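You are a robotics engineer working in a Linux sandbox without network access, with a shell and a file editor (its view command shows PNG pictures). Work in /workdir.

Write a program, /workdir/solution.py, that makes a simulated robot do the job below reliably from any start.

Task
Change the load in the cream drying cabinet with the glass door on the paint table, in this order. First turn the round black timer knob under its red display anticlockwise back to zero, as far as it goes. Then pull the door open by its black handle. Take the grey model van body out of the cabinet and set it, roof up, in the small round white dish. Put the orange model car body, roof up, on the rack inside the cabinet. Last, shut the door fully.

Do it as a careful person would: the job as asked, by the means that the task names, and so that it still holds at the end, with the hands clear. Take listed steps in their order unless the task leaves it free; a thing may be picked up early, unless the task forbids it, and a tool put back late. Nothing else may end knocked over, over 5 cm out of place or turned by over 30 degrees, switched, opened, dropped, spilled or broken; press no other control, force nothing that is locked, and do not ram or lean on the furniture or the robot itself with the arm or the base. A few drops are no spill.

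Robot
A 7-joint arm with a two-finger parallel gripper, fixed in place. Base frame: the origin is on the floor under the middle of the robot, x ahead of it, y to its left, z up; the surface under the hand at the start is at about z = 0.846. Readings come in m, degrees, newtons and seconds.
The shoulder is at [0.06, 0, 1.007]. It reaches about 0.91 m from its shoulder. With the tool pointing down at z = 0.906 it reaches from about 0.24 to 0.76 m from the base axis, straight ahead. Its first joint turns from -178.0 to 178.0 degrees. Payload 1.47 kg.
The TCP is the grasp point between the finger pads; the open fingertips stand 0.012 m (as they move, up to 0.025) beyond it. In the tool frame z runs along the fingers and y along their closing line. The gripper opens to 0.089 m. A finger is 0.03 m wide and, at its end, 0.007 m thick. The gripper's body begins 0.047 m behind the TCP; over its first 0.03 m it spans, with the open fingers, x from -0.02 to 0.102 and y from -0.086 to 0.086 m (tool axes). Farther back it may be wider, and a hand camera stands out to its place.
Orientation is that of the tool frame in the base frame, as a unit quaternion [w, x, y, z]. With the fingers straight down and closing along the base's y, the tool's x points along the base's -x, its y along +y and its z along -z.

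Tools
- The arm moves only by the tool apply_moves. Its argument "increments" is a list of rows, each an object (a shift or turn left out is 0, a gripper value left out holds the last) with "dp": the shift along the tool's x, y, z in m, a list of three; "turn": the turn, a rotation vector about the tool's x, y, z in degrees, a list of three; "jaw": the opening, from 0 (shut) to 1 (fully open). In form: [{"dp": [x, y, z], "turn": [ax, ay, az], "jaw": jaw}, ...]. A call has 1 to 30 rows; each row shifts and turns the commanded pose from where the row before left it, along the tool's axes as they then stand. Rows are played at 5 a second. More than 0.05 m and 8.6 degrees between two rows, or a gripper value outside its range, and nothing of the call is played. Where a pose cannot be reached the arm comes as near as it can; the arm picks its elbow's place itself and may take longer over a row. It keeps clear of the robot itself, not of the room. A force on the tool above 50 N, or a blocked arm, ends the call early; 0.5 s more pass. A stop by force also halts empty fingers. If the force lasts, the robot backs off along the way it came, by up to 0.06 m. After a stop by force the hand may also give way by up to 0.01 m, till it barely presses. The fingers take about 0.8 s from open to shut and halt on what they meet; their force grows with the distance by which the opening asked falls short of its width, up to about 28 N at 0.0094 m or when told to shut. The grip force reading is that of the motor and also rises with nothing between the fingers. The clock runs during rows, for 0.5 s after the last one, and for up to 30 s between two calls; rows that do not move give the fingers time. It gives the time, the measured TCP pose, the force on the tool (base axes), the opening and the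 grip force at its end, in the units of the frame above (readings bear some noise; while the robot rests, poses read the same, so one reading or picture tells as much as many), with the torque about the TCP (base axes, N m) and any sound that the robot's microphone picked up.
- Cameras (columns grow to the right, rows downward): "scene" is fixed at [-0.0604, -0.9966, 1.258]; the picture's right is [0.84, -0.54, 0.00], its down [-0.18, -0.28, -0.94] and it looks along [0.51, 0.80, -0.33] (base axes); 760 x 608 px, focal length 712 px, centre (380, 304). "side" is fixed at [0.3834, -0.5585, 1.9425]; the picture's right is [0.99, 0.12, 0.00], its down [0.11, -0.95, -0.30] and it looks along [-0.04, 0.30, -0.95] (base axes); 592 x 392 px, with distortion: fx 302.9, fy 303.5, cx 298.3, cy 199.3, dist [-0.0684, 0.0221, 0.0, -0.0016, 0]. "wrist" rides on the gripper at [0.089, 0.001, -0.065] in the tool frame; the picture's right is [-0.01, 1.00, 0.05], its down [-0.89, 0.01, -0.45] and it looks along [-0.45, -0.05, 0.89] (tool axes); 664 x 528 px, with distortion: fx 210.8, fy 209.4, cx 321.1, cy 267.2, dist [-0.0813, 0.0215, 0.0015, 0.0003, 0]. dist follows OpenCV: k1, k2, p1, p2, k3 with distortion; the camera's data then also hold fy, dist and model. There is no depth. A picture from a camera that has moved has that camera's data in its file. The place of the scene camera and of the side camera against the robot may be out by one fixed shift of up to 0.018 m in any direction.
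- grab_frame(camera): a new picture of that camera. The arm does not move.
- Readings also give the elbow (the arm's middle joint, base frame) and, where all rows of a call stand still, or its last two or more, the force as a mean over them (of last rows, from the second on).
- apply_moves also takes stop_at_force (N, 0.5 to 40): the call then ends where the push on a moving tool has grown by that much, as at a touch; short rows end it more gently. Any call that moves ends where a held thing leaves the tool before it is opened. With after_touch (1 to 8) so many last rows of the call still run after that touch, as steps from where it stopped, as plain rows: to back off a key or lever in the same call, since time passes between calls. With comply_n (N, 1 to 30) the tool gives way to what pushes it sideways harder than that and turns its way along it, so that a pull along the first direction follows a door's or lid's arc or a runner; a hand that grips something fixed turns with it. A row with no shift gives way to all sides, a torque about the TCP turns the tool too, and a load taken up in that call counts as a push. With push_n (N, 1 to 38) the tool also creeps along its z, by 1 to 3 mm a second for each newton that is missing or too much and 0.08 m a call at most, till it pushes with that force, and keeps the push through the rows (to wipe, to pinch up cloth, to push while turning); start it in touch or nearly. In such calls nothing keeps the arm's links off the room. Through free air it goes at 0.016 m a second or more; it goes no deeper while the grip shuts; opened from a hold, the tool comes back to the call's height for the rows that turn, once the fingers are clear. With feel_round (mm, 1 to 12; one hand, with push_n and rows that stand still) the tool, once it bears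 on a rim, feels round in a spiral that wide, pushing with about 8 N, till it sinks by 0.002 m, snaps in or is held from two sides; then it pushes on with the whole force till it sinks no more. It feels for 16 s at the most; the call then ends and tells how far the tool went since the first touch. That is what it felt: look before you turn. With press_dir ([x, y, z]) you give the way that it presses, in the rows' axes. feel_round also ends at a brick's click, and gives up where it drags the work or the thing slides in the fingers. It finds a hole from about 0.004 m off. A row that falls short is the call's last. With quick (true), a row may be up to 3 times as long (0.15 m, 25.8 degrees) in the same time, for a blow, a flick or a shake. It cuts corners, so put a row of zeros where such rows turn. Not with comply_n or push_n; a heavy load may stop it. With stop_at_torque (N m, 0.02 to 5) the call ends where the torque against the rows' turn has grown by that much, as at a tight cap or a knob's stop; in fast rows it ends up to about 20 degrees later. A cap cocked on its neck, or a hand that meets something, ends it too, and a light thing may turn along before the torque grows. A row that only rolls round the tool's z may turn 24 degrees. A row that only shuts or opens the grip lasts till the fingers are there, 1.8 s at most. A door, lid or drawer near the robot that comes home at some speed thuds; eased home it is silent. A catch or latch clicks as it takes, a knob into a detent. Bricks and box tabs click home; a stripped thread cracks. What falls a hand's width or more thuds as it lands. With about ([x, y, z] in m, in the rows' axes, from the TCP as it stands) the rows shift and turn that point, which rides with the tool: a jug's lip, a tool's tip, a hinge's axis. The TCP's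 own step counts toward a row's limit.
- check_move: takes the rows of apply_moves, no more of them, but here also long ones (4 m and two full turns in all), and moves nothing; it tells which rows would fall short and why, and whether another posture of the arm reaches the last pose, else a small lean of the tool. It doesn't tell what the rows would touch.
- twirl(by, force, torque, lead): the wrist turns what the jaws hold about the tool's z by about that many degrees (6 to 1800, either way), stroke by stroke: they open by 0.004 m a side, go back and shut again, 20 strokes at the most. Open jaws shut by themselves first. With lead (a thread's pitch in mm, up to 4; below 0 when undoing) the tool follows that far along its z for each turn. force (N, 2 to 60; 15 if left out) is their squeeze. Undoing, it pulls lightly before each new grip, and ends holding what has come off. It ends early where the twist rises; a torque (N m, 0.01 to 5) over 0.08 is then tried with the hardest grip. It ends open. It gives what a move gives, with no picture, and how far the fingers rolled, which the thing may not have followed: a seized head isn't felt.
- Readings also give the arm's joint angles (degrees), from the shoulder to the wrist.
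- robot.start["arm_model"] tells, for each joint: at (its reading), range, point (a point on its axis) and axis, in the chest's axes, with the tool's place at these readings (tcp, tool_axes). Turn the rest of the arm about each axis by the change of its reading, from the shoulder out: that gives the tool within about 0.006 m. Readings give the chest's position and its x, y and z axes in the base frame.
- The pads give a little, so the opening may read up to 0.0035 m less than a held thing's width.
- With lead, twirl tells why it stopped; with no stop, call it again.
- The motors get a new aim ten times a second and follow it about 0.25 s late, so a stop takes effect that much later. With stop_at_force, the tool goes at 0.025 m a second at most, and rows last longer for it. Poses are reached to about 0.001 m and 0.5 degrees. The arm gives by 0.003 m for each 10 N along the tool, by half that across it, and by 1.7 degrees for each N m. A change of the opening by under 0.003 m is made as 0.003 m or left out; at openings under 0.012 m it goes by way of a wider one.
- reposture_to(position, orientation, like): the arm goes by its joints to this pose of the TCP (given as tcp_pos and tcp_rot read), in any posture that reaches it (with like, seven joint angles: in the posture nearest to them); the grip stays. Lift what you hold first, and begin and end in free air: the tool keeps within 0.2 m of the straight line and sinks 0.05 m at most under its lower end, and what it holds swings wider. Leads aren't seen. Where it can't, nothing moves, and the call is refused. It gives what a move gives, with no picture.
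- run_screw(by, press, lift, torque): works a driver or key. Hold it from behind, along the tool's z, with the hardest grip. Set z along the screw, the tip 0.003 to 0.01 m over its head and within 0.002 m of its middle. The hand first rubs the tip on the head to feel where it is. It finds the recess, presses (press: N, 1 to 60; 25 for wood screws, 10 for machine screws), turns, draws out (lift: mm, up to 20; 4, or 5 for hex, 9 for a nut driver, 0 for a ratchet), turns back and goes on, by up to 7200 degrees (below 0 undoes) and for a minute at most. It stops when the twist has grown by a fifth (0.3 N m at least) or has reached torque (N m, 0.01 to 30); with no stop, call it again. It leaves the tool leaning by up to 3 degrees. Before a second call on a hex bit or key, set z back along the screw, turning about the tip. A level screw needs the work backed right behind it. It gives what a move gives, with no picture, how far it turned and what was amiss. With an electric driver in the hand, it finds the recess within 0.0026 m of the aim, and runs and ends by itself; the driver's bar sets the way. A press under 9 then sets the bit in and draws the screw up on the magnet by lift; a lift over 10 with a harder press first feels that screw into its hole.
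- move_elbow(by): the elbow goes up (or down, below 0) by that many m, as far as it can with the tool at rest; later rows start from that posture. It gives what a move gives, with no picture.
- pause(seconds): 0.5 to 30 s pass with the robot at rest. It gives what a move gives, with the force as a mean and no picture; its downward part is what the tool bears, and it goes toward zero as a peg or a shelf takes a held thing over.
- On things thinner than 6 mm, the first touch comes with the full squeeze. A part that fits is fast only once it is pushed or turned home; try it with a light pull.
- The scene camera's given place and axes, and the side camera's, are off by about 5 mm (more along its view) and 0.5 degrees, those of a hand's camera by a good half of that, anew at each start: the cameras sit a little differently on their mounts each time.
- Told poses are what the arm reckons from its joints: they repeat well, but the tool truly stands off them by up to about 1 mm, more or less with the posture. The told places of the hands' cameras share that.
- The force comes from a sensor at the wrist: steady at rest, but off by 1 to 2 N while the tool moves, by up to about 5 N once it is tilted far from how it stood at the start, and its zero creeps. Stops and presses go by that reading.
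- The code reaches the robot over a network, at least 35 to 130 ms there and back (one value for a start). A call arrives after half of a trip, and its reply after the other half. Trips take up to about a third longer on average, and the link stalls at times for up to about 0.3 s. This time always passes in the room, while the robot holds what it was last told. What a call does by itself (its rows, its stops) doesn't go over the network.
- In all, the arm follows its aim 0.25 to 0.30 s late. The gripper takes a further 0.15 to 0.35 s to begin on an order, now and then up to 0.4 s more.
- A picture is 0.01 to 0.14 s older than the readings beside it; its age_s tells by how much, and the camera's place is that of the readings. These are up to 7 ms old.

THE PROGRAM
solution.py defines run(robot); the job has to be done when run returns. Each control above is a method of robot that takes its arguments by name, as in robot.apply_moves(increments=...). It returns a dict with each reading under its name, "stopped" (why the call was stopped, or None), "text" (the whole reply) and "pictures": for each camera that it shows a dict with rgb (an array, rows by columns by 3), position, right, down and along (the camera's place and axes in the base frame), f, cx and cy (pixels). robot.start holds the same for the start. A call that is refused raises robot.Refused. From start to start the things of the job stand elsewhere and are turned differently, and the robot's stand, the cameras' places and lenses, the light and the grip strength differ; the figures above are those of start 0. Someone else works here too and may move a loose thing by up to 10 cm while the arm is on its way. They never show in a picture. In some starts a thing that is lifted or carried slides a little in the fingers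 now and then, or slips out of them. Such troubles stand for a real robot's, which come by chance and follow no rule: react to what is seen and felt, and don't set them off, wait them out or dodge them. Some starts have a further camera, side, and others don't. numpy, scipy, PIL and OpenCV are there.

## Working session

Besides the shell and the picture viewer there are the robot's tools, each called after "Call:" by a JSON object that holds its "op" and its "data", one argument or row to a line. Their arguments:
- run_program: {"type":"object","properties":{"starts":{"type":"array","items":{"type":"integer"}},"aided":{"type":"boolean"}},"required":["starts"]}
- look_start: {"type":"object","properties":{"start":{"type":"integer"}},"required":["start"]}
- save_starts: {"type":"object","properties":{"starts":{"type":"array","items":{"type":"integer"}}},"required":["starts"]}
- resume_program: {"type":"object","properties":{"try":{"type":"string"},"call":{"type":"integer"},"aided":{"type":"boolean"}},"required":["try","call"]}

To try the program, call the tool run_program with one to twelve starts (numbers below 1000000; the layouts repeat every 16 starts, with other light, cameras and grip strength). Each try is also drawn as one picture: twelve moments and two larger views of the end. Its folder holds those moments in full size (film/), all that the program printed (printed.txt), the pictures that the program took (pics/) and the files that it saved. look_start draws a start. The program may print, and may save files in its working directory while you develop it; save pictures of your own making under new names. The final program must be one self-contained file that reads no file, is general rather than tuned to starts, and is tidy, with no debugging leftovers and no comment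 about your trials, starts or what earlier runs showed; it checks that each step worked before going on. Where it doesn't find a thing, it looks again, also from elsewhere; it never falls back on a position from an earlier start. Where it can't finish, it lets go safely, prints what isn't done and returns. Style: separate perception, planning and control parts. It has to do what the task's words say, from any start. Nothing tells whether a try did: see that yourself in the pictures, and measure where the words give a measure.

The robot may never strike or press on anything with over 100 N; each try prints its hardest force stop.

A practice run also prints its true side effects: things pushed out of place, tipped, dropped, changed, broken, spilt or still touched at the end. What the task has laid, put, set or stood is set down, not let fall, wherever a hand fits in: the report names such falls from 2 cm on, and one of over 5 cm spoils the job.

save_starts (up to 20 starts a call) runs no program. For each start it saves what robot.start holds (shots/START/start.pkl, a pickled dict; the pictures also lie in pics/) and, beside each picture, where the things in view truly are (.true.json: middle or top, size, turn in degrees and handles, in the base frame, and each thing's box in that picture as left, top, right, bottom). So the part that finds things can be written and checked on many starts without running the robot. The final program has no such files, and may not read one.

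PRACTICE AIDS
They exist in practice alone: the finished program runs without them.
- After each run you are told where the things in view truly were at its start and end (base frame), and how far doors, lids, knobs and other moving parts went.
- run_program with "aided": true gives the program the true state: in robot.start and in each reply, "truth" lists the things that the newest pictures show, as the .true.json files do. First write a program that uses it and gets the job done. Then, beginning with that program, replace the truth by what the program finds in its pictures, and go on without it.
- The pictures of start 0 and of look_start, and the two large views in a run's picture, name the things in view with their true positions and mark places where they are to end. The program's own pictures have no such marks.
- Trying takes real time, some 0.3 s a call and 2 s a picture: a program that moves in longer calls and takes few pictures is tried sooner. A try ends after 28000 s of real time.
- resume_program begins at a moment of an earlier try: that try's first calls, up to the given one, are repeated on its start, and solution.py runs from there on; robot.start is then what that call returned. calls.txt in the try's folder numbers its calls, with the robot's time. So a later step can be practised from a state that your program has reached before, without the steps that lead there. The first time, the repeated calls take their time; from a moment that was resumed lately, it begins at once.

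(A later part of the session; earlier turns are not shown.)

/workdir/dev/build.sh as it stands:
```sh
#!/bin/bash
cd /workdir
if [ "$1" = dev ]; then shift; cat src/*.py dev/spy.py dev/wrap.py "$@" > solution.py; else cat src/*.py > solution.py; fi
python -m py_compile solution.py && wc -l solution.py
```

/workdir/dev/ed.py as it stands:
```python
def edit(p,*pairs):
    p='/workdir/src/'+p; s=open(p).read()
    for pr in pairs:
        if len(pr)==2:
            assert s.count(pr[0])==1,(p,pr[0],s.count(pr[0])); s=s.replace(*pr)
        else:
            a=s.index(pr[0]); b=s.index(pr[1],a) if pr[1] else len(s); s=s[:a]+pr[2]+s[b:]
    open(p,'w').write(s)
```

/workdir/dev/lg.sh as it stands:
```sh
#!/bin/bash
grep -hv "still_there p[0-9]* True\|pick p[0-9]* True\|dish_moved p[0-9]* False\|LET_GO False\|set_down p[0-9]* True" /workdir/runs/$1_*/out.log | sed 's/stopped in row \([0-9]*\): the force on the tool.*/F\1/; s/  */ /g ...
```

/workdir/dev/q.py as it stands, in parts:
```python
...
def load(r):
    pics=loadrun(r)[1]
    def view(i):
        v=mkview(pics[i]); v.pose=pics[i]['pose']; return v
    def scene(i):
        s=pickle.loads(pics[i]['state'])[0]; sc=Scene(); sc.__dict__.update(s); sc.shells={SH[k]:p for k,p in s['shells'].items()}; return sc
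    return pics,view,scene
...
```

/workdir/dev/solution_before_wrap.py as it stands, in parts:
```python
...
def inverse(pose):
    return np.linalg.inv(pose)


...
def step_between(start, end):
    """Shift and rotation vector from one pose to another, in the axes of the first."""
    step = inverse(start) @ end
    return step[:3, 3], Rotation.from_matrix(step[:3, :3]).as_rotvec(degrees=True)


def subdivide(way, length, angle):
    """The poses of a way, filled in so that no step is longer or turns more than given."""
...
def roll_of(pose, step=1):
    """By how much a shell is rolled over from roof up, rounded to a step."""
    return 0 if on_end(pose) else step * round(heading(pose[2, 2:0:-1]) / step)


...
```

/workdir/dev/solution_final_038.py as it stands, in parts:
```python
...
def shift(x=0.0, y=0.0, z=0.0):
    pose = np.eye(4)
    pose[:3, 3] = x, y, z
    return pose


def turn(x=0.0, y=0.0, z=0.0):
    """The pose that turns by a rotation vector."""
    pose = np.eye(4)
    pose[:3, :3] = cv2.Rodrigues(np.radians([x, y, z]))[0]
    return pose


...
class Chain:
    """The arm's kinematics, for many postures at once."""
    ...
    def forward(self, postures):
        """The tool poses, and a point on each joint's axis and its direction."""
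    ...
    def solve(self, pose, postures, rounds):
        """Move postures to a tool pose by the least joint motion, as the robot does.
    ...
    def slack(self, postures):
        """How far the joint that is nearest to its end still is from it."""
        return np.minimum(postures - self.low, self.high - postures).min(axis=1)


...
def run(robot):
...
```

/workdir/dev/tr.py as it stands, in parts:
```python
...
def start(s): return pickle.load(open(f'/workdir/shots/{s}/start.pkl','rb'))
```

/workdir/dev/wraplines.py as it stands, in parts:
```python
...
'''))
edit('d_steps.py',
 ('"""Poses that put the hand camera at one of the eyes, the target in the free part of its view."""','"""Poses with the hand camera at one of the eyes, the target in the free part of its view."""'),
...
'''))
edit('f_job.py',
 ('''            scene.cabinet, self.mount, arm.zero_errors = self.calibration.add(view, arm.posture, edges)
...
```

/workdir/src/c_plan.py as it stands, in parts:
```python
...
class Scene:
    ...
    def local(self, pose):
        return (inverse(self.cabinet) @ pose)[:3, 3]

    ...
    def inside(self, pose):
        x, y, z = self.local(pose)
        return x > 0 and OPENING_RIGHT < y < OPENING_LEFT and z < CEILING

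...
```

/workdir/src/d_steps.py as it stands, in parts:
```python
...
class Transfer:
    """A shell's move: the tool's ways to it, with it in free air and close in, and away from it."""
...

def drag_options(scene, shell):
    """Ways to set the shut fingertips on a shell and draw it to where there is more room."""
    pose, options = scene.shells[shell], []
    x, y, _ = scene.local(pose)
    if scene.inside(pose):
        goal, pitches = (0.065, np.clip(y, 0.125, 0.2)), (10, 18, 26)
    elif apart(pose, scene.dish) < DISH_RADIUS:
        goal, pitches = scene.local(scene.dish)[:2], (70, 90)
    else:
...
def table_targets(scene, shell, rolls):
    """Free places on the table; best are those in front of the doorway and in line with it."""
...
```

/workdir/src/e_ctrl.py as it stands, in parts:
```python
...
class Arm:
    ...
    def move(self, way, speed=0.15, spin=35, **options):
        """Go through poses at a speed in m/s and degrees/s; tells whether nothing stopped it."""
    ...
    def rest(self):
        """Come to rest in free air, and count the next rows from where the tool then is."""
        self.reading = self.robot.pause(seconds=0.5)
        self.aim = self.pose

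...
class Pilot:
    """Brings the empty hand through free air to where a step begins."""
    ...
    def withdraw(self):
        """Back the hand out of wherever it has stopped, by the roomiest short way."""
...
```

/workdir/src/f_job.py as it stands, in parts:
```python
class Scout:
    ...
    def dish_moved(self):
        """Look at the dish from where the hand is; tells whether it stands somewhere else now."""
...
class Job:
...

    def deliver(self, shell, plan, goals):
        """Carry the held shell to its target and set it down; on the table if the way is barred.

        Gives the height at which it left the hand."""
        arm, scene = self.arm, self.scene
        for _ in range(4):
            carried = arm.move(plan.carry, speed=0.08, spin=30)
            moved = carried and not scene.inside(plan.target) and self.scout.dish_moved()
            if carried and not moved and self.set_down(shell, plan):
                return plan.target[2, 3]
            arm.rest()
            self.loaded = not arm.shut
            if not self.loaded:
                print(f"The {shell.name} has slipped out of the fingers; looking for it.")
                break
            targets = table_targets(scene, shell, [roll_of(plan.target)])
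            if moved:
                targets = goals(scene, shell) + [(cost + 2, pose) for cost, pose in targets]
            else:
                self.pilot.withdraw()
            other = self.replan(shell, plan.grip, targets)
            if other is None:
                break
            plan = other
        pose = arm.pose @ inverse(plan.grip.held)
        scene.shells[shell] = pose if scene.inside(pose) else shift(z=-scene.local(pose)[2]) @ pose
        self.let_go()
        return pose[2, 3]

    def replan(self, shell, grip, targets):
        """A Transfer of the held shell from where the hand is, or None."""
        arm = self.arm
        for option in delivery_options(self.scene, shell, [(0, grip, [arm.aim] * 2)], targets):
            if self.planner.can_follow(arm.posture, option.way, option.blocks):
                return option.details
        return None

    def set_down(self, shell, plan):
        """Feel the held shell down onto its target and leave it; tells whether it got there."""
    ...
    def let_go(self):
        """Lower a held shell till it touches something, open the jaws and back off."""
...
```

```bash
cd /workdir && sed -n 1,95p src/c_plan.py; sed -n '/^class Planner/,$p' src/c_plan.py
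```

```text
# =============================================================================
# Planning
# =============================================================================

class Chain:
    """The arm's kinematics, for many postures at once."""

    TURN_WEIGHT = 0.3
    FOLD_LIMIT = np.radians(162)  # beyond this the elbow or the wrist folds onto the arm

    def __init__(self, start):
        model = start["arm_model"]
        chest = shift(*start["chest position"])
        chest[:3, :3] = np.transpose(start["chest axes"])
        self.home = np.radians(model["at"])
        self.low, self.high = np.radians(model["range"]).T
        self.high[[3, 5]] = np.minimum(self.high[[3, 5]], self.FOLD_LIMIT)
        self.points = apply(chest, model["point"])
        self.axes = unit(np.array(model["axis"]) @ chest[:3, :3].T)
        self.cross = np.array([np.cross(np.eye(3), axis) for axis in self.axes])
        tool = shift(*model["tcp"])
        tool[:3, :3] = Rotation.from_matrix(np.transpose(model["tool_axes"])).as_matrix()
        self.tool = chest @ tool
        self.shoulder = self.points[0]

    def forward(self, postures):
        """The tool poses, and a point on each joint's axis and its direction."""
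        angles = (postures - self.home)[:, :, None, None]
        joints = np.tile(np.eye(4), (len(postures), 7, 1, 1))
        joints[..., :3, :3] += (np.sin(angles) * self.cross
                                + (1 - np.cos(angles)) * (self.cross @ self.cross))
        joints[..., :3, 3] = self.points - np.einsum("njab,jb->nja", joints[..., :3, :3],
                                                     self.points)
        for k in range(1, 7):
            joints[:, k] = joints[:, k - 1] @ joints[:, k]
        points = np.einsum("njab,jb->nja", joints[..., :3, :3], self.points) + joints[..., :3, 3]
        axes = np.einsum("njab,jb->nja", joints[..., :3, :3], self.axes)
        return joints[:, 6] @ self.tool, points, axes

    def deviation(self, postures, errors):
        """What takes the tool's reckoned poses to its true ones, given the joints' zero errors."""
        return self.forward(postures + errors)[0] @ inverse(self.forward(postures)[0])

    def solve(self, pose, postures, rounds):
        """Move postures to a tool pose by the least joint motion, as the robot does.

        Gives the new postures and which of them arrived."""
        for _ in range(rounds):
            tools, points, axes = self.forward(postures)
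            spin = Rotation.from_matrix(pose[:3, :3] @ tools[:, :3, :3].transpose(0, 2, 1))
            error = np.hstack([pose[:3, 3] - tools[:, :3, 3], spin.as_rotvec() * self.TURN_WEIGHT])
            rates = np.concatenate([np.cross(axes, tools[:, None, :3, 3] - points),
                                    axes * self.TURN_WEIGHT], axis=2)
            normal = rates.transpose(0, 2, 1) @ rates + 1e-5 * np.eye(6)
            step = (rates @ np.linalg.solve(normal, error[..., None]))[..., 0]
            step /= np.maximum(1, np.abs(step).max(axis=1, keepdims=True) / 0.4)
            postures = np.clip(postures + step, self.low, self.high)
        return postures, np.linalg.norm(error, axis=1) < 1e-3

    def slack(self, postures):
        """How far the joint that is nearest to its end still is from it."""
        return np.minimum(postures - self.low, self.high - postures).min(axis=1)


ROUGH_HAND = np.array([(0, 0.04, 0, 0.028), (0, -0.04, 0, 0.028), (0, 0, 0, 0.028),
                       (0, 0.055, -0.055, 0.036), (0, -0.055, -0.055, 0.036),
                       (-0.01, 0, -0.1, 0.058), (0.093, 0, -0.08, 0.026), (0.06, 0, -0.105, 0.02)])


def hand_clearance(blocks, way, opening):
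    balls = hand_balls(opening)
    tools = np.array(subdivide(way, 0.01, 5))
    return float(clearance(blocks, place_all(tools, balls[:, :3]), balls[:, 3]).min())


class Scene:
    """What is known of the work place, and the obstacles that follow from it."""

    def __init__(self):
        self.cabinet = None
        self.door = 0.0
        self.dish = None
        self.shells = {}

    def local(self, pose):
        return (inverse(self.cabinet) @ pose)[:3, 3]

    def moved(self, pose, back=0.0, up=0.0):
        """A pose drawn back from the cabinet and raised."""
        return shift(*self.cabinet[:3, :3] @ (-back, 0, up)) @ pose

    def inside(self, pose):
        x, y, z = self.local(pose)
        return x > 0 and OPENING_RIGHT < y < OPENING_LEFT and z < CEILING

class Planner:
    """Chooses postures and joint routes that keep the arm's links off the room."""

    LINK_GAP = 0.012
    ROOMY_GAP = 0.05
    JOINT_SLACK = np.radians(6)
    ROOMY_SLACK = np.radians(25)
    TRAVEL_GAP = 0.025
    PERCH_HEIGHT = 0.31
    REPOSTURE_COST = 0.4

    def __init__(self, chain):
        self.chain = chain
        self.random = np.random.default_rng(0)
        shoulder = shift(*chain.shoulder)
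        self.stand = [Block(shoulder, (-0.35, -0.2, -1), (0.16, 0.2, -0.26)),
                      Block(shoulder, (-1, -1, -1), (-0.3, 1, 1)),
                      Block(shoulder, (-0.3, -0.2, -1), (-0.19, 0.2, 1))]

    def link_gap(self, postures, blocks, with_hand=False):
        """The least gap of the links to the room and to the robot itself, for each posture."""
        tools, points, axes = self.chain.forward(postures)
        shoulder, elbow, wrist = points[:, 0], points[:, 3], points[:, 5]
        upper = [(shoulder + axes[:, 2] * s, r) for s, r in ((0, 0.1), (0.09, 0.085), (0.18, 0.06))]
        column = [(shoulder - axes[:, 0] * s, 0.07) for s in (0.08, 0.15, 0.22)]
        middle = [(elbow + axes[:, 3] * s, 0.065) for s in (-0.045, 0.045)]
        middle += [(wrist - axes[:, 4] * s, 0.062) for s in (0.27, 0.2, 0.14)]
        outer = [(wrist - axes[:, 4] * 0.07, 0.065)]
        outer += [(wrist + axes[:, 5] * s, 0.05) for s in (-0.04, 0.04)]
        outer += [(tools[:, :3, 3] - tools[:, :3, 2] * s, 0.045) for s in (0.2, 0.25)]
        hand = list(zip(place_all(tools, ROUGH_HAND[:, :3]).transpose(1, 0, 2), ROUGH_HAND[:, 3]))

        def packed(balls):
            return np.stack([ball[0] for ball in balls], axis=1), np.array([b[1] for b in balls])

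        room = clearance(blocks, *packed(upper[1:] + middle + outer + (hand if with_hand else [])))
        stand = clearance(self.stand, *packed(middle + outer + hand))
        (far, far_radii), (near, near_radii) = packed(outer + hand), packed(upper + column)
        own = np.linalg.norm(far[:, :, None] - near[:, None], axis=-1)
        own = (own - far_radii[:, None] - near_radii).min(axis=(1, 2))
        return np.minimum(room, 2 * np.minimum(stand, own) + self.LINK_GAP)

    def follow(self, postures, way, blocks, present=False):
        """Predict how the arm follows a way from each posture.

        Gives a cost for each (infinite where it can't) and the last postures.
        From the present posture it may go on as long as things get no tighter."""
        postures = postures.copy()
        gap, slack, rate = (np.full(len(postures), value) for value in (np.inf, np.inf, 0.0))
        alive = np.arange(len(postures))
        least_gap, least_slack = self.LINK_GAP, self.JOINT_SLACK
        if present:
            least_gap = min(least_gap, self.link_gap(postures, blocks)[0] - 0.002)
            least_slack = min(least_slack, self.chain.slack(postures)[0] - 0.02)
        for pose in subdivide(way, 0.025, 6):
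            if not len(alive):
                break
            new, arrived = self.chain.solve(pose, postures[alive], 3)
            rate[alive] = np.maximum(rate[alive], np.abs(new - postures[alive]).max(axis=1))
            gap[alive] = np.minimum(gap[alive], self.link_gap(new, blocks))
            slack[alive] = np.minimum(slack[alive], self.chain.slack(new))
            postures[alive] = new
            alive = alive[arrived & (gap[alive] > least_gap) & (rate[alive] < 0.35)
                          & (slack[alive] > least_slack)]
        cost = np.full(len(postures), np.inf)
        cost[alive] = (np.maximum(0, 1 - gap / self.ROOMY_GAP) + 2 * rate
                       + np.maximum(0, 1 - slack / self.ROOMY_SLACK))[alive]
        return cost, postures

    def can_follow(self, posture, way, blocks):
        return np.isfinite(self.follow(posture[None], way, blocks, present=True)[0][0])

    def from_perch(self, scene, option, now, failed):
        """The best Approach to an option that takes a new posture high above it, or None."""
        seeds = self.random.uniform(self.chain.low, self.chain.high, (150, 7)) * 0.85
        seeds[:30] = now + self.random.normal(0, 0.4, (30, 7))
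        postures, arrived = self.chain.solve(option.way[0], seeds, 25)
        postures = postures[arrived]
        postures = postures[np.isfinite(self.follow(postures, option.way, option.blocks)[0])]
        blocks, best = scene.blocks(), None
        for ascent in self.ascents(scene, option.way[0]) if len(postures) else []:
            up, perched = self.follow(postures, ascent, blocks)
            perched = perched[np.isfinite(up)]
            down, there = self.follow(perched, ascent[::-1], blocks)
            cost = np.max([0.5 * down, self.follow(there, option.way, option.blocks)[0],
                           1 - self.chain.slack(perched) / self.ROOMY_SLACK], axis=0)
            cost += self.REPOSTURE_COST + 0.05 * np.linalg.norm(perched - now, axis=1)
            for other in failed:
                cost += 0.3 + (np.linalg.norm(perched - other, axis=1) < 1)
            if cost.min(initial=np.inf) < (best.cost - 0.05 if best else np.inf):
                best = Approach(cost.min(), perched[cost.argmin()], ascent[::-1])
            if best and best.cost < self.REPOSTURE_COST + 0.7:
                break
        return best

    def clear_ways(self, scene, ways):
        """Those ways between two poses on which the hand keeps its distance."""
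        blocks = scene.blocks()
        ends = [hand_clearance(blocks, [ways[0][k]], JAW_TRAVEL) for k in (0, -1)]
        needed = min(self.TRAVEL_GAP, min(ends) - 0.002)
        return (way for way in ways if hand_clearance(blocks, way, JAW_TRAVEL) > needed)

    def links(self, scene, start, goal):
        """Ways of the tool from one pose to another: straight, or drawn back and raised."""
        ways = [[start, goal]]
        for back, height in product((0, 0.06), (0.12, 0.2, self.PERCH_HEIGHT)):
            out, down = ([pose, scene.moved(pose, back),
                          scene.moved(pose, back, max(0, height - scene.local(pose)[2]))]
                         for pose in (start, goal))
            ways.append(out + down[::-1])
        return self.clear_ways(scene, ways)

    def ascents(self, scene, pose):
        """Ways of the tool up to a perch above everything, where the arm can change posture."""
        lowest = hand_clearance([Block(scene.cabinet, (-2, -2, -1), (2, 2, 0))], [pose], JAW_TRAVEL)
        rise = max(0.0, self.PERCH_HEIGHT - lowest)
        ways = [[pose, scene.moved(pose, back), scene.moved(pose, back, rise)]
                for back in (0, 0.05, 0.1, -0.05)]
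        return self.clear_ways(scene, ways)

    def approach(self, scene, pose, posture, option, failed):
        """The best Approach to an option from the arm's present pose and posture, or None."""
        blocks, found = scene.blocks(), []
        for link in islice(self.links(scene, pose, option.way[0]), 2):
            cost, there = self.follow(posture[None], link, blocks, present=True)
            if np.isfinite(cost[0]):
                rest = self.follow(there, option.way, option.blocks)[0][0]
                found.append(Approach(max(0.5 * cost[0], rest), None, link[1:]))
                break
        if not found or found[0].cost > self.REPOSTURE_COST + 0.3:
            found.append(self.from_perch(scene, option, posture, failed))
        return min((a for a in found if a and np.isfinite(a.cost)), key=lambda a: a.cost,
                   default=None)

    def choose(self, scene, pose, posture, options, failed):
        """The option that is best in all, with its Approach, or None.

        Changes of posture that have failed make others, most of all similar ones, less welcome."""
        best, best_cost = None, np.inf
        for tried, option in enumerate(sorted(options, key=lambda option: option.cost)[:80]):
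            if best_cost < option.cost + 0.45 + 0.06 * tried:
                break
            approach = self.approach(scene, pose, posture, option, failed)
            if approach and option.cost + approach.cost < best_cost:
                best, best_cost = (option, approach), option.cost + approach.cost
        return best

    def route(self, start, goal, blocks):
        """Postures from start to goal between which the joints can move straight, or None."""
        ends = self.link_gap(np.array([start, goal]), blocks, with_hand=True)

        def free(corners):
            line = np.vstack([np.linspace(a, b, int(np.abs(b - a).max() / 0.06) + 2)
                              for a, b in zip(corners, corners[1:])])
            needed = np.minimum(self.ROOMY_GAP, np.minimum(
                ends[0] - 0.003 + 0.04 * np.linalg.norm(line - start, axis=1),
                ends[1] - 0.003 + 0.04 * np.linalg.norm(line - goal, axis=1)))
            return all(np.all(self.link_gap(line[::k], blocks, with_hand=True) > needed[::k])
                       for k in (5, 1))

        if free([start, goal]):
            return self.in_short_legs([start, goal])
        low, high = self.chain.low + self.JOINT_SLACK, self.chain.high - self.JOINT_SLACK
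        for spread, shares in product((0.15, 0.3, 0.5, 0.8), ([0.5], [0.1, 0.9], [0, 0.5, 1])):
            middles = start + np.outer(shares, goal - start)
            detours = [np.vstack([start, np.clip(self.random.normal(middles, spread), low, high),
                                  goal]) for _ in range(150)]
            detours.sort(key=lambda corners: np.linalg.norm(np.diff(corners, axis=0), axis=1).sum())
            for corners in detours:
                if free(corners):
                    return self.in_short_legs(corners)
        return None

    def in_short_legs(self, corners):
        """Split a route until the tool goes nearly straight on each leg; leave out its start."""
        legs = []
        for start, end in zip(corners, corners[1:]):
            track = self.chain.forward(np.linspace(start, end, 11))[0][:, :3, 3]
            bulge = np.linalg.norm(track - np.linspace(track[0], track[-1], 11), axis=1).max()
            sag = track[[0, -1], 2].min() - track[:, 2].min()
            if bulge > 0.1 or sag > 0.025:
                legs += self.in_short_legs([start, (start + end) / 2, end])
            else:
                legs.append(end)
        return legs
```

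```bash
cd /workdir
cat > dev/prederr.py <<'EOF'
import sys,glob,pickle,numpy as np
sys.path.insert(0,'/workdir'); exec(open('/workdir/dev/solution_final_038.py').read())
E=[];S=[]
for d in sorted(glob.glob('runs/017_*')+glob.glob('runs/018_*')+glob.glob('runs/036_*')):
    st=pickle.load(open(d+'/start.pkl','rb')); log=pickle.load(open(d+'/data.pkl','rb'))[0]; ch=Chain(st)
    if not E: print(st['arm_model']['range'])
    q=None; prev=st; run=[]
    for name,k,L in log:
        held=prev['finger_force']>15 and prev['grip_width']>.015 and 'stop_at_torque' not in k
        if name=='apply_moves' and held and any('dp' in r for r in k['increments']) and not L['stopped']:
            if q is None: q=np.radians(prev['joint angles'])[None]; p=ch.forward(q)[0][0]
            for r in k['increments']:
                p=p@shift(*r.get('dp',()))@turn(*r.get('turn',())); q=ch.solve(p,q,3)[0]
            a=np.radians(L['joint angles'])[None]
            run.append((np.degrees(np.abs(q-a).max()),np.degrees(ch.slack(q)[0]),np.degrees(ch.slack(a)[0])))
        elif not held:
            if run: run=np.array(run); E.append((run[:,0].max(),run[:,1].min(),run[:,2].min()))
            q=None; run=[]
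        prev=L; S.append(np.degrees(ch.slack(np.radians(L['joint angles'])[None])[0]))
        if 'out of reach' in L['text']: print(d,[l for l in L['text'].split('\n') if 'out of reach' in l][0][45:170],np.round(L['joint angles']))
E=np.array(E); print(len(E),np.percentile(E[:,0],[50,75,90,100]).round(1)); print(E[np.argsort(E[:,2])[:14]].round(1)); print(np.sort(S)[:8].round(1))
EOF
python dev/prederr.py
```

```text
[[-175.0, 175.0], [-116.0, 118.0], [-175.0, 175.0], [-3.0, 181.0], [-175.0, 175.0], [-95.0, 178.0], [-175.0, 175.0]]
61 [0.9 1.7 3.  6.5]
[[ 0.9 13.3 13.3]
 [ 1.1 14.4 13.8]
 [ 0.9 13.9 14.1]
 [ 2.6 15.  15.4]
 [ 1.4 16.4 16.5]
 [ 0.8 16.9 17. ]
 [ 2.  17.2 17.2]
 [ 4.1 15.8 17.6]
 [ 0.8 17.8 18.1]
 [ 0.8 18.4 18.3]
 [ 0.9 18.6 18.5]
 [ 3.1 18.8 18.6]
 [ 1.5 20.7 20.8]
 [ 0.8 21.3 21.2]]
[-0.4 -0.3  2.3  2.3  5.9  6.   6.1  6.1]
```

```bash
cd /workdir && python - <<'EOF'
import sys; sys.path.insert(0,'dev')
from ed import edit
edit('d_steps.py',('''def drag_options(scene, shell):''','''def undoing(plan):
    """The Transfer that sets a shell down where a plan takes it up; its carry is still empty."""
    return Transfer(plan.grip, plan.grip.pick @ inverse(plan.grip.held), [], [],
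                    plan.way_in[1:-1], plan.way_in[::-1])


def way_back(plan, pose):
    """The way through free air that a plan has led to a pose, backwards."""
    poses = subdivide(plan.way_in[:1] + plan.carry[-3:], 0.015, 5)
    steps = [np.linalg.norm(step_between(pose, other), axis=1) for other in poses]
    return poses[int(np.argmin(np.dot(steps, (1, 0.002))))::-1]


def drag_options(scene, shell):'''))
edit('f_job.py',("    def deliver(self, shell, plan, goals):","    def replan(self",'''    def deliver(self, shell, plan, goals):
        """Carry the held shell to its target and set it down; gives the height where it was left.

        If the way is barred, it is set on the table, or else back where it was taken up."""
        arm, scene, grip, retreat = self.arm, self.scene, plan.grip, undoing(plan)
        for _ in range(4):
            carried = arm.move(plan.carry, speed=0.08, spin=30)
            moved = carried and not scene.inside(plan.target) and self.scout.dish_moved()
            if carried and not moved and self.set_down(shell, plan):
                return plan.target[2, 3]
            arm.rest()
            self.loaded = not arm.shut
            if not self.loaded:
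                print(f"The {shell.name} has slipped out of the fingers; looking for it.")
                break
            targets = table_targets(scene, shell, [roll_of(plan.target)])
            if moved:
                targets = goals(scene, shell) + [(cost + 2, pose) for cost, pose in targets]
            else:
                print(f"The {shell.name}'s way is barred; setting it down to take it anew.")
                self.pilot.withdraw()
            if retreat:
                retreat.carry[:0] = way_back(plan, arm.aim)
            plan = self.replan(shell, grip, targets)
            if plan is None:
                plan, retreat = retreat, None
            if plan is None:
                break
        pose = arm.pose @ inverse(grip.held)
        scene.shells[shell] = pose if scene.inside(pose) else shift(z=-scene.local(pose)[2]) @ pose
        self.let_go()
        return pose[2, 3]

'''))
EOF
cat > dev/slk.py <<'EOF'
_reach2=Pilot.reach
def _slk(s,q,way):
    q=q[None]; m=99
    for p in subdivide(way,.025,6): q=s.arm.chain.solve(p,q,3)[0]; m=min(m,np.degrees(s.arm.chain.slack(q)[0]))
    return round(m,1)
_cp=Pilot.change_posture
def cp(s,o,a):
    r=_cp(s,o,a)
    if isinstance(o.details,Transfer): print('  planned slack',_slk(s,a.posture,a.way+o.way),'after reposture',_slk(s,s.arm.posture,a.way+o.way),'cost %.2f %.2f'%(o.cost,a.cost),r)
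    return r
Pilot.change_posture=cp
def reach2(s,o):
    r=_reach2(s,o)
    if r and isinstance(r.details,Transfer): print('  slack from here',_slk(s,s.arm.posture,r.way))
    return r
Pilot.reach=reach2
EOF
dev/build.sh dev dev/slk.py; awk 'length>100' src/*.py
```

```text
2136 solution.py
```

Call:
{"op": "run_program", "data": {
  "starts": [510],
  "aided": true
}}

```text
start 510: the program ran to its end; ended at 393 s after 191 calls; force stops 0; side effects: none; picture: runs/041_start510/film.png
truly, at the start (base frame, m): drying cabinet timer middle [0.587, 0.324, 0.98], turned to 60.0 degrees (shut 0.0, open 100.0); drying cabinet door middle [0.452, 0.429, 0.985], turned to 12.2 degrees (shut 0.0, open 110.0); primed van body shell middle [0.531, 0.457, 0.948], turned 43.0 degrees; decal dish middle [0.569, 0.016, 0.875], turned 14.0 degrees; wagon body shell middle [0.315, 0.207, 0.869], turned 170.0 degrees; drying cabinet rack top [0.547, 0.513, 0.934], turned -47.0 degrees; bare race car body shell middle [0.066, 0.529, 0.867], turned 63.0 degrees
truly, at the end (base frame, m): drying cabinet timer middle [0.587, 0.324, 0.98], turned to 0.2 degrees (shut 0.0, open 100.0); drying cabinet door middle [0.472, 0.446, 0.985], turned to 0.0 degrees (shut 0.0, open 110.0); primed van body shell middle [0.57, 0.014, 0.878], turned 43.0 degrees; decal dish middle [0.569, 0.016, 0.875], turned 14.0 degrees; wagon body shell middle [0.553, 0.503, 0.943], turned 43.0 degrees; drying cabinet rack top [0.547, 0.513, 0.934], turned -47.0 degrees; drying cabinet middle [0.589, 0.497, 0.977], turned -47.0 degrees; drying cabinet start button middle [0.603, 0.316, 0.91], slid to -0.0 (shut 0.0, open 0.002); paint jar middle [0.758, 0.513, 1.307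], turned -71.0 degrees; paint jar cap middle [0.758, 0.513, 1.33], turned -71.0 degrees; paint jar middle [0.693, 0.593, 1.307], turned -35.0 degrees; paint jar middle [0.733, 0.558, 1.307], turned -25.0 degrees; paint jar middle [0.651, 0.624, 1.307], turned -71.0 degrees; drying cabinet plug middle [0.799, 0.515, 1.16], turned -47.0 degrees; paint jar cap middle [0.693, 0.593, 1.33], turned -35.0 degrees; paint jar middle [0.8, 0.481, 1.307], turned -23.0 degrees
truly, parts that move: drying cabinet timer turns from 0 (shut) to 100 (open) degrees: 60 at the start, 0 to 60 on the way, 0.2 at the end; drying cabinet door turns from 0 (shut) to 110 (open) degrees: 12.2 at the start, -0 to 92.5 on the way, 0 at the end; drying cabinet start button slides from 0 (shut) to 2 (open) mm: -0 at the start, -0 to -0 on the way, -0 at the end; tank relief valve slides from 0 (shut) to 8 (open) mm: -0 at the start, -0 to -0 on the way, -0 at the end; ultrasonic start button slides from 0 (shut) to 2 (open) mm: -0 at the start, -0 to -0 on the way, -0 at the end; compressor switch turns from -12 (shut) to 12 (open) degrees: -12 at the start, -12 to -12 on the way, -12 at the end; compressor fan turns from 0 (shut) to 360 (open) degrees: 0 at the start, 0 to 0 on the way, 0 at the end
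cpu 60 pics 34 MB 372
```

```bash
cd /workdir && dev/lg.sh 041 | grep -v -E "^(locate_door|knob_setting|turn_knob|lead_handle)" | cut -c1-260 | tail -n +4
```

```text
 #43 click ; #44 stopped in row 16: the torque grew by the amount asked; the commanded click ; #45 stopped in row 4: the torque grew by the amount asked; the commanded p ;turn_knob p9 True
 r0.92 2;locate_shell p14 van [0.039 0.135 0.088] yaw 0 roll 0 up 1.00 ERR [-1.3 0.3 -0.1] 0 tilt 0
 planned slack 15.7 after reposture 16.9 cost 1.35 1.32 True; slack from here 17.4;PICK #87 van pitch 41 w 0.03 cost 0.34 to [-0.234 -0.215 0.019]
 #100 F17; r0.96 2;locate_shell p19 van [-0.235 -0.215 0.018] yaw -1 roll 0 up 1.00 ERR [-1.8 0.2 -0.2] -1 tilt 0
 r0.87 2;locate_shell p21 car [-0.289 0.1 0.009] yaw 128 roll 0 up 1.00 ERR [-0.6 0.4 0.3] 1 tilt 0
 reach False 0 0s; planned slack 20.0 after reposture 20.0 cost 0.96 1.92 True; slack from here 19.9;PICK #125 car pitch 47 w 0.029 cost 0.34 to [0.027 0.155 0.084]
 #134 F10; r0.56 2;locate_shell p25 car [0.026 0.156 0.084] yaw 0 roll 0 up 1.00 ERR [-0.8 0.3 0.3] 0 tilt 0
 planned slack 14.8 after reposture 15.5 cost 0.00 1.30 True; slack from here 15.5;PICK #150 car pitch 22 w 0.029 cost 0.00 to [0.09 0.155 0.084]
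 #160 F11; r0.67 2;locate_shell p29 car [0.088 0.154 0.084] yaw -0 roll 0 up 1.00 ERR [0.4 0.8 0.5] 0 tilt 0
 r0.97 2;locate_shell p31 van [-0.235 -0.215 0.018] yaw 0 roll 0 up 1.00 ERR [-1.4 -0.2 0. ] 0 tilt 0
 #186 F16;lead_handle p32 True 0.0
```

```bash
cd /workdir && ls src dev && cat dev/build.sh && wc -l src/*.py && cat dev/r8.py && cat dev/res.py
```

```text
dev:
base.py
build.sh
cam.py
cand0.pkl
cand1.pkl
cases.pkl
cases2.pkl
drop.py
e1.py
e10.py
e11.py
e12.py
e2.py
e3.py
e4.py
e5.py
e6.py
e7.py
e8.py
e9.py
ed.py
end1.pkl
endcrops.py
f1.log
f2.log
fits.pkl
fz.py
glances.pkl
lg.sh
mont.py
mounts.pkl
o0.txt
o1.txt
old_agreement.py
p1.py
p10.py
p11.py
p12.py
p13.py
p14.py
p15.py
p16.py
p17.py
p18.py
p19.py
p2.py
p20.py
p21.py
p22.py
p23.py
p24.py
p25.py
p26.py
p27.py
p28.py
p29.py
p3.py
p30.py
p31.py
p32.py
p4.py
p5.py
p6.py
p7.py
p8.py
p9.py
pc.py
prederr.py
q.py
q1.py
q10.py
q2.py
q3.py
q4.py
q5.py
q6.py
q7.py
q8.py
q9.py
r1.py
r2.py
r3.py
r4.py
r5.py
r6.py
r7.py
r8.py
res.py
sheet2.py
show.py
slk.py
sm.py
solution_before_wrap.py
solution_final_028.py
solution_final_038.py
spy.py
t1.py
t2.py
t3.py
t4.py
t5.py
t6.py
tr.py
truth_eyes.py
wrap.py
wraplines.py

src:
a_common.py
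b1_view.py
b2_cabinet.py
b3_things.py
c_plan.py
d_steps.py
e_ctrl.py
f_job.py
#!/bin/bash
cd /workdir
if [ "$1" = dev ]; then shift; cat src/*.py dev/spy.py dev/wrap.py "$@" > solution.py; else cat src/*.py > solution.py; fi
python -m py_compile solution.py && wc -l solution.py
  252 src/a_common.py
  226 src/b1_view.py
  183 src/b2_cabinet.py
  121 src/b3_things.py
  343 src/c_plan.py
  314 src/d_steps.py
  152 src/e_ctrl.py
  446 src/f_job.py
 2037 total
def _run(robot):
    job=restore(robot,'036_start412',60); sc=job.scene; a=job.arm
    moved=job.scout.dish_moved; left=[3]
    def dm():
        r=moved()
        if left[0] and a.opening<.05 and apart(a.pose,sc.dish)<.1:
            left[0]-=1; a.move([sc.moved(a.aim,up=-.01*left[0])],speed=.02); print('DROP'); a.set_jaws(.05); a.move([sc.moved(a.aim,up=.01*left[0])]); a.set_jaws(0)
        return r
    job.scout.dish_moved=dm
    job.unload_van(); print('left',left)

def restore(robot,run,call):
    import os
    d='/workdir/runs/'+run; st=pickle.load(open(d+'/start.pkl','rb')); now=robot.start; robot.start=st
    job=Job(robot); job.arm.reading=robot.pause(seconds=.5); sc=job.scene
    pics=pickle.load(open(d+'/data.pkl','rb'))[1]; i=max(k for k,p in enumerate(pics) if p['n']<=call)
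    for p in pics[:i+1]: _T.update(things(p['truth'] or []))
    if 'state' in pics[i]:
        s,job.scout.mount,job.arm.zero_errors=pickle.loads(pics[i]['state']); sc.__dict__.update(s); sc.shells={k:s['shells'][k.name] for k in NAMES if k.name in s['shells']}
    else:
        sc.cabinet,job.scout.mount,job.arm.zero_errors=pickle.load(open(d+'/H.pkl','rb'))[i][:3]; sc.door=_T['drying cabinet door']['now']
        sc.dish=shift(*_T['decal dish']['centre'][:2],sc.cabinet[2,3]); sc.shells={k:shift(*_T[n]['centre'])@turn(z=_T[n]['yaw']) for k,n in NAMES.items()}
    job.arm.aim=job.arm.pose
    return job
```

```bash
cd /workdir && cat src/d_steps.py
```

```text
def crampedness(gap, roomy=0.015):
    return max(0.0, 1 - gap / roomy)


def pad_reach(width, tilt):
    """How far the pads reach beyond the TCP in a direction tilted from the tool's axis."""
    tilt = np.radians(tilt)
    return fingertip(width) * np.cos(tilt) + FINGER_HALF_WIDTH * abs(np.sin(tilt))


def look_options(scene, lens, eyes, target):
    """Poses with the hand camera at one of the eyes, the target in the free part of its view."""
    blocks, options = scene.blocks(), []
    for (rank, eye), roll, lean in product(enumerate(eyes), range(0, 360, 45), (6, 19)):
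        sight = unit(target - eye)
        pose = (shift(*eye) @ aimed(heading(sight), np.degrees(np.arcsin(-sight[2])))
                @ turn(z=roll) @ turn(y=lean) @ shift(*-lens))
        if hand_clearance(blocks, [pose], JAW_TRAVEL) > 0.035:
            options.append(Option(0.2 * rank + 0.4 * (1 + pose[2, 2]), [pose], blocks))
    return options


def knob_options(scene, stroke):
    """Ways to pinch the knob and turn it back, the hand leaning away from the door."""
    options = []
    table = Block(scene.cabinet, (-1, -1, -1), (1, 1, 0.02))
    beside = door_blocks(scene.cabinet, scene.door) + [table]
    for roll, tilt in product(range(0, 360, 15), (-25, -15, 0, 15, 25)):
        hold = shift(-0.003 - pad_reach(2 * KNOB_RADIUS, tilt), 0,
                     fingertip(2 * KNOB_RADIUS) * np.sin(np.radians(tilt))) @ aimed(0, tilt)
        way = [scene.cabinet @ shift(z=KNOB[2]) @ turn(x=roll - angle) @ hold
               for angle in np.linspace(0, stroke, 9)]
        way = [way[0] @ shift(z=-0.07)] + way + [way[-1] @ shift(z=-0.07)]
        gap = hand_clearance(beside, way, JAW_TRAVEL)
        if gap > 0.008 and hand_clearance(scene.blocks(["knob"]), way, JAW_TRAVEL) > 0.002:
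            cost = 2 * crampedness(gap, 0.025) + abs(tilt) / 100
            options.append(Option(cost, way, scene.blocks()))
    return options


def door_options(scene, goal):
    """Ways to take the handle and swing the door from where it is to an angle."""
    options, others, leaf = [], scene.blocks(["door"]), door_blocks(scene.cabinet, scene.door)[:1]
    angles = np.linspace(scene.door, goal, int(abs(goal - scene.door) / 8) + 2)
    for (pitch, roll), skew in product(((30, 0), (45, 0), (58, 0), (70, 0), (25, 180), (38, 180)),
                                       (0, -20, 20)):
        pointing = shift(*HANDLE + (0, 0, 0.0003 * pitch)) @ turn(z=skew)
        hold = pointing @ shift(0.02 - abs(skew) * 0.0002 - pad_reach(2 * HANDLE_RADIUS, pitch))
        off = hold @ shift(-0.055, 0, 0.01)
        way = [door_frame(scene.cabinet, angle) @ place @ aimed(0, pitch) @ turn(z=roll)
               for angle, place in [(scene.door, off), *product(angles, [hold]), (goal, off)]]
        if min(hand_clearance(leaf, way[:2], JAW_HANDLE) + 0.003,
               hand_clearance(others, way, JAW_HANDLE)) > 0.005:
            options.append(Option(abs(pitch - 35) / 100 + abs(skew) / 60, way, others, goal))
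    return options


@dataclass
class Grip:
    """A way to hold a shell."""
    cost: float
    pick: np.ndarray  # the tool's pose as the jaws shut
    held: np.ndarray  # the tool's pose in the shell's frame once they have
    width: float
    opening: float


@dataclass
class Transfer:
    """A shell's move: the tool's ways to it, with it in free air and close in, and away from it."""
    grip: Grip
    target: np.ndarray
    way_in: list
    carry: list
    entry: list
    way_out: list


def pinch(width, pitch, offset, height):
    """The tool's pose against a shell's foot, with the pads' lowest corner at a height."""
    slant = np.radians(pitch)
    ahead = fingertip(width) * np.cos(slant) - FINGER_HALF_WIDTH * np.cos(slant) * np.sin(slant)
    return shift(-offset - ahead, 0, height + pad_reach(width, 90 - pitch)) @ aimed(0, pitch)


def foot(shell, pose):
    """The frame under a shell's middle, x along its length, and its width and height as it lies."""
    across, up = section(shell, roll_of(pose))
    return pose @ turn(x=-roll_of(pose)) @ shift(z=up.min()), np.ptp(across), np.ptp(up)


def flank_grips(shell, pose):
    """Grips across a shell.  If it lies askew or leans, the jaws turn it square as they shut."""
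    base, span, top = foot(shell, pose)
    square = resting(shell, np.eye(4), 0, 0, 0, 0, roll_of(pose, 90))
    width = foot(shell, square)[1]
    heights = [height for height in (0.004, 0.011) if height < top - 0.014]
    for end, skew, pitch, offset, height in product(
            (0, 180), (0, -18, 18, -34, 34), (22, 30, 38, 41, 44, 47, 52, 65, 90),
            (0, 0.009, 0.017, 0.024), heights):
        hold = pinch(width, pitch, offset, height)
        pick = base @ turn(z=end) @ shift(-offset) @ turn(z=skew) @ shift(offset) @ hold
        yield Grip(20 * offset + abs(skew) / 20, pick, inverse(square) @ turn(z=end) @ hold,
                   width, span + 0.018 + abs(skew) * 0.0006)


def top_grips(shell, pose):
    """Grips from above on a shell that stands on end, the hand leaning to either side."""
    for roll in (0, 180):
        for grip in flank_grips(shell, pose @ turn(x=roll)):
            if grip.pick[2, 2] < -0.8:
                yield replace(grip, held=turn(x=roll) @ grip.held)


def end_grips(shell, pose):
    """Grips from nose to tail, with which a shell can be rolled over."""
    for side, pitch, offset in product((-90, 90), (22, 35, 50, 60, 75, 90, 110, 125, 140),
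                                       (0, -0.005, 0.005, -0.01, 0.01)):
        pick = foot(shell, pose)[0] @ turn(z=side) @ pinch(shell.size[0], pitch, offset, 0.003)
        yield Grip(50 * abs(offset), pick, inverse(pose) @ pick, shell.size[0], JAW_MAX)


def way_from(scene, tool, pose):
    """The tool's way from a resting shell into free air: up, or along it and out of the doorway."""
    if not scene.inside(pose):
        return [tool, scene.moved(tool, up=0.012), scene.moved(tool, up=0.05)]
    along = scene.cabinet @ turn(z=wrap(heading(pose[:, 0]) - heading(scene.cabinet[:, 0]), 90))
    lifted = scene.moved(tool, up=0.007)
    clear = shift(*-0.055 * along[:3, 0]) @ lifted
    return [tool, lifted, clear, scene.moved(clear, scene.local(pose)[0] + 0.015)]


def way_cost(scene, shell, way, opening):
    """How cramped a way is for the hand; infinite where it would touch something."""
    if hand_clearance(scene.supports(), way, opening) < 0.0018:
        return np.inf
    gap = hand_clearance(scene.things([shell]), way[:2], opening)
    if gap > 0.003:
        gap = hand_clearance(scene.things([shell]), way, opening)
    return 1.5 * crampedness(gap, 0.012) if gap > 0.003 else np.inf


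def carry_way(scene, shell, grip, leave, goal):
    """A low way, off the table's edge, on which the hand and its load touch nothing, or None."""
    load, blocks = apply(inverse(grip.held), shell_corners(shell)), scene.blocks([shell])

    def gap(way):
        tools = np.array(subdivide(way, 0.01, 5))
        return min(clearance(blocks, place_all(tools, load), 0).min(),
                   hand_clearance(blocks, way, grip.width))

    inward = TABLE_EDGE + 0.09 - scene.local(leave[-1])[0]
    if inward > 0 and gap([leave[1], scene.moved(leave[-1], -inward)]) > 0.01:
        leave = leave[:2] + [scene.moved(leave[-1], -inward)]
    lowest = min(leave[-1][2, 3], goal[2, 3])
    for rise, back in product((0, 0.04), (0, 0.04, 0.09)):
        across = [scene.moved(pose, back, lowest + rise - pose[2, 3]) for pose in (leave[-1], goal)]
        if gap(leave[-1:] + across + [goal]) > 0.01:
            return leave[1:] + across + [goal]
    return None


def delivery_options(scene, shell, starts, targets):
    """Ways to set a shell down at one of the targets, given as (cost, pose).

    The starts are (cost, grip, the tool's way from where it holds the shell into free air)."""
    pairs, options = [], []
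    for cost, grip, leave in starts:
        if len(pairs) > 150 or (len(pairs) > 20 and grip.cost > 0.8):
            break
        for extra, target in targets:
            arrive = way_from(scene, target @ grip.held, target)
            swing = np.linalg.norm(step_between(leave[0], arrive[0])[1])
            total = cost + extra + swing / 400 + way_cost(
                scene, shell, arrive, min(grip.width + JAW_RELEASE, JAW_MAX))
            if np.isfinite(total):
                pairs.append((total, grip, target, leave, arrive))
    for cost, grip, target, leave, arrive in sorted(pairs, key=lambda pair: pair[0])[:60]:
        if (scene.inside(leave[0] @ inverse(grip.held)) and scene.inside(target)
                and np.isfinite(way_cost(scene, shell, [leave[1], arrive[1]], grip.width))):
            carry, entry = leave[1:2], arrive[1:2]
        else:
            carry, entry = carry_way(scene, shell, grip, leave, arrive[-1]), arrive[-2:0:-1]
        if carry:
            options.append(Option(cost, leave[::-1] + carry + entry + arrive, scene.blocks([shell]),
                                  Transfer(grip, target, leave[::-1], carry, entry, arrive)))
    return options


def transfer_options(scene, shell, grips, targets):
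    """Ways to take a shell with one of the grips and move it to one of the targets."""
    pose = scene.shells[shell]

    def starts():
        for grip in sorted(grips(shell, pose), key=lambda grip: grip.cost):
            leave = way_from(scene, grip.pick, pose)
            if hand_clearance([shell_block(shell, pose)], leave, grip.opening) > 0:
                cost = grip.cost + way_cost(scene, shell, leave, grip.opening)
                if np.isfinite(cost) and all(
                        hand_clearance(scene.things([shell]), [grip.pick], opening) > 0.002
                        for opening in np.arange(grip.width, grip.opening, 0.012)):
                    yield cost, grip, leave

    def elsewhere(target):
        return (apart(target, pose) > 0.02 or abs(target[:3, 0] @ pose[:3, 0]) < 0.95
                or target[2, :3] @ pose[2, :3] < 0.99)

    return delivery_options(scene, shell, starts(),
                            [pair for pair in targets if elsewhere(pair[1])])


def undoing(plan):
    """The Transfer that sets a shell down where a plan takes it up; its carry is still empty."""
    return Transfer(plan.grip, plan.grip.pick @ inverse(plan.grip.held), [], [],
                    plan.way_in[1:-1], plan.way_in[::-1])


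def way_back(plan, pose):
    """The way through free air that a plan has led to a pose, backwards."""
    poses = subdivide(plan.way_in[:1] + plan.carry[-3:], 0.015, 5)
    steps = [np.linalg.norm(step_between(pose, other), axis=1) for other in poses]
    return poses[int(np.argmin(np.dot(steps, (1, 0.002))))::-1]


def drag_options(scene, shell):
    """Ways to set the shut fingertips on a shell and draw it to where there is more room."""
    pose, options = scene.shells[shell], []
    x, y, _ = scene.local(pose)
    if scene.inside(pose):
        goal, pitches = (0.065, np.clip(y, 0.125, 0.2)), (10, 18, 26)
    elif apart(pose, scene.dish) < DISH_RADIUS:
        goal, pitches = scene.local(scene.dish)[:2], (70, 90)
    else:
        goal, pitches = (-0.17, 0.1), (50, 70)
    slide = scene.cabinet[:3, :2] @ np.clip(np.subtract(goal, (x, y)), -0.06, 0.06)
    if np.linalg.norm(slide) < 0.008 or abs(pose[2, 0]) > 0.5:
        return []
    (base, _, top), blocks = foot(shell, pose), scene.blocks([shell])
    corners = np.array(list(product((-0.015, 0.015), (-0.007, 0.007), [fingertip(0)])))
    for offset, azimuth, pitch, roll in product((-0.012, 0.004), range(-36, 37, 12), pitches,
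                                                range(0, 360, 30)):
        axes = aimed(heading(scene.cabinet[:, 0]) + azimuth, pitch) @ turn(z=roll)
        heights = apply(axes, corners)[:, 2]
        lowest = corners[heights < heights.min() + 1e-4].mean(axis=0)
        touch = shift(*apply(base, (offset, 0, top))) @ axes @ shift(*-lowest)
        if hand_clearance(blocks, [touch], 0) < 0.003:
            continue
        way_in = way_from(scene, touch, pose)[::-1]
        way = way_in + way_from(scene, shift(*slide) @ touch, shift(*slide) @ pose)
        gap = min(hand_clearance(blocks, way, 0), hand_clearance(blocks, way[:1], JAW_TRAVEL))
        if gap > 0.003:
            options.append(Option(crampedness(gap, 0.012), way, blocks, (way_in, slide)))
    return options


def dish_targets(scene, shell):
    return [(0.0, resting(shell, scene.dish, 0, 0, DISH_FLOOR, yaw)) for yaw in range(0, 360, 20)]


def rack_targets(scene, shell, depths=(0.09, 0.08, 0.07)):
    return [(0.15 * rank, resting(shell, scene.cabinet, depth, RACK_MIDDLE - 0.01, RACK_TOP, yaw))
            for (rank, depth), yaw in product(enumerate(depths), (0, 180))]


def table_targets(scene, shell, rolls):
    """Free places on the table; best are those in front of the doorway and in line with it."""
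    grid = [(x, y) for y in (0.13, 0.05, -0.05, -0.15) for x in (-0.15, -0.21)]
    grid += [(x, y) for x in (-0.18, -0.25, -0.11) for y in (0.18, 0.09, 0, -0.1, -0.22)]
    places = [(x, y) for x, y in grid if clearance(
        scene.things([shell]), apply(scene.cabinet, [(x, y, 0.015)]), 0.065) > 0]
    choices = product(enumerate(places[:3]), range(0, 360, 45), rolls)
    return [(0.1 * rank + abs(wrap(yaw, 180)) / 60,
             resting(shell, scene.cabinet, x, y, 0, yaw, roll))
            for (rank, (x, y)), yaw, roll in choices]


def next_moves(scene, shell, goals):
    """Ways to get a shell nearer to its goals, one kind after another, the most direct first."""
    pose, move = scene.shells[shell], partial(transfer_options, scene, shell)
    roll, inside = roll_of(pose, 90), scene.inside(pose)
    if roll:
        # From its roof it is rolled onto its side; from there so far that it settles upright.
        rolls = (shell.lean, -shell.lean) if abs(roll) == 180 else [np.copysign(32, roll)]
        yield move(end_grips, table_targets(scene, shell, rolls))
    else:
        yield move(flank_grips, goals)
        if inside != scene.inside(goals[0][1]):
            yield move(flank_grips, rack_targets(scene, shell, (0.04, 0.033, 0.027)))
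    if inside:
        yield drag_options(scene, shell)
    for grips in (flank_grips, end_grips):
        yield move(grips, table_targets(scene, shell, [roll]))
    if on_end(pose):
        # It is turned so that its roof faces away from the cabinet, to be laid down next.
        tilt = tilting(shell, -90 * np.sign(pose[2, 0]))
        turned = [(cost, place @ tilt) for cost, place in table_targets(scene, shell, [0])]
        yield move(top_grips, [(cost, place) for cost, place in turned
                               if place[:, 2] @ scene.cabinet[:, 0] < 0.1])
    elif not inside:
        yield drag_options(scene, shell)


def stands_in_dish(scene, shell):
    pose = scene.shells[shell]
    corners = apply(inverse(scene.dish) @ pose, shell_corners(shell))
    return pose[2, 2] > 0.99 and np.hypot(*corners[:, :2].T).max() < DISH_RADIUS


def stands_on_rack(scene, shell):
    pose = scene.shells[shell]
    corners = apply(inverse(scene.cabinet) @ pose, shell_corners(shell))
    return pose[2, 2] > 0.99 and scene.inside(pose) and corners[:, 0].min() > RACK_FRONT + 0.01
```

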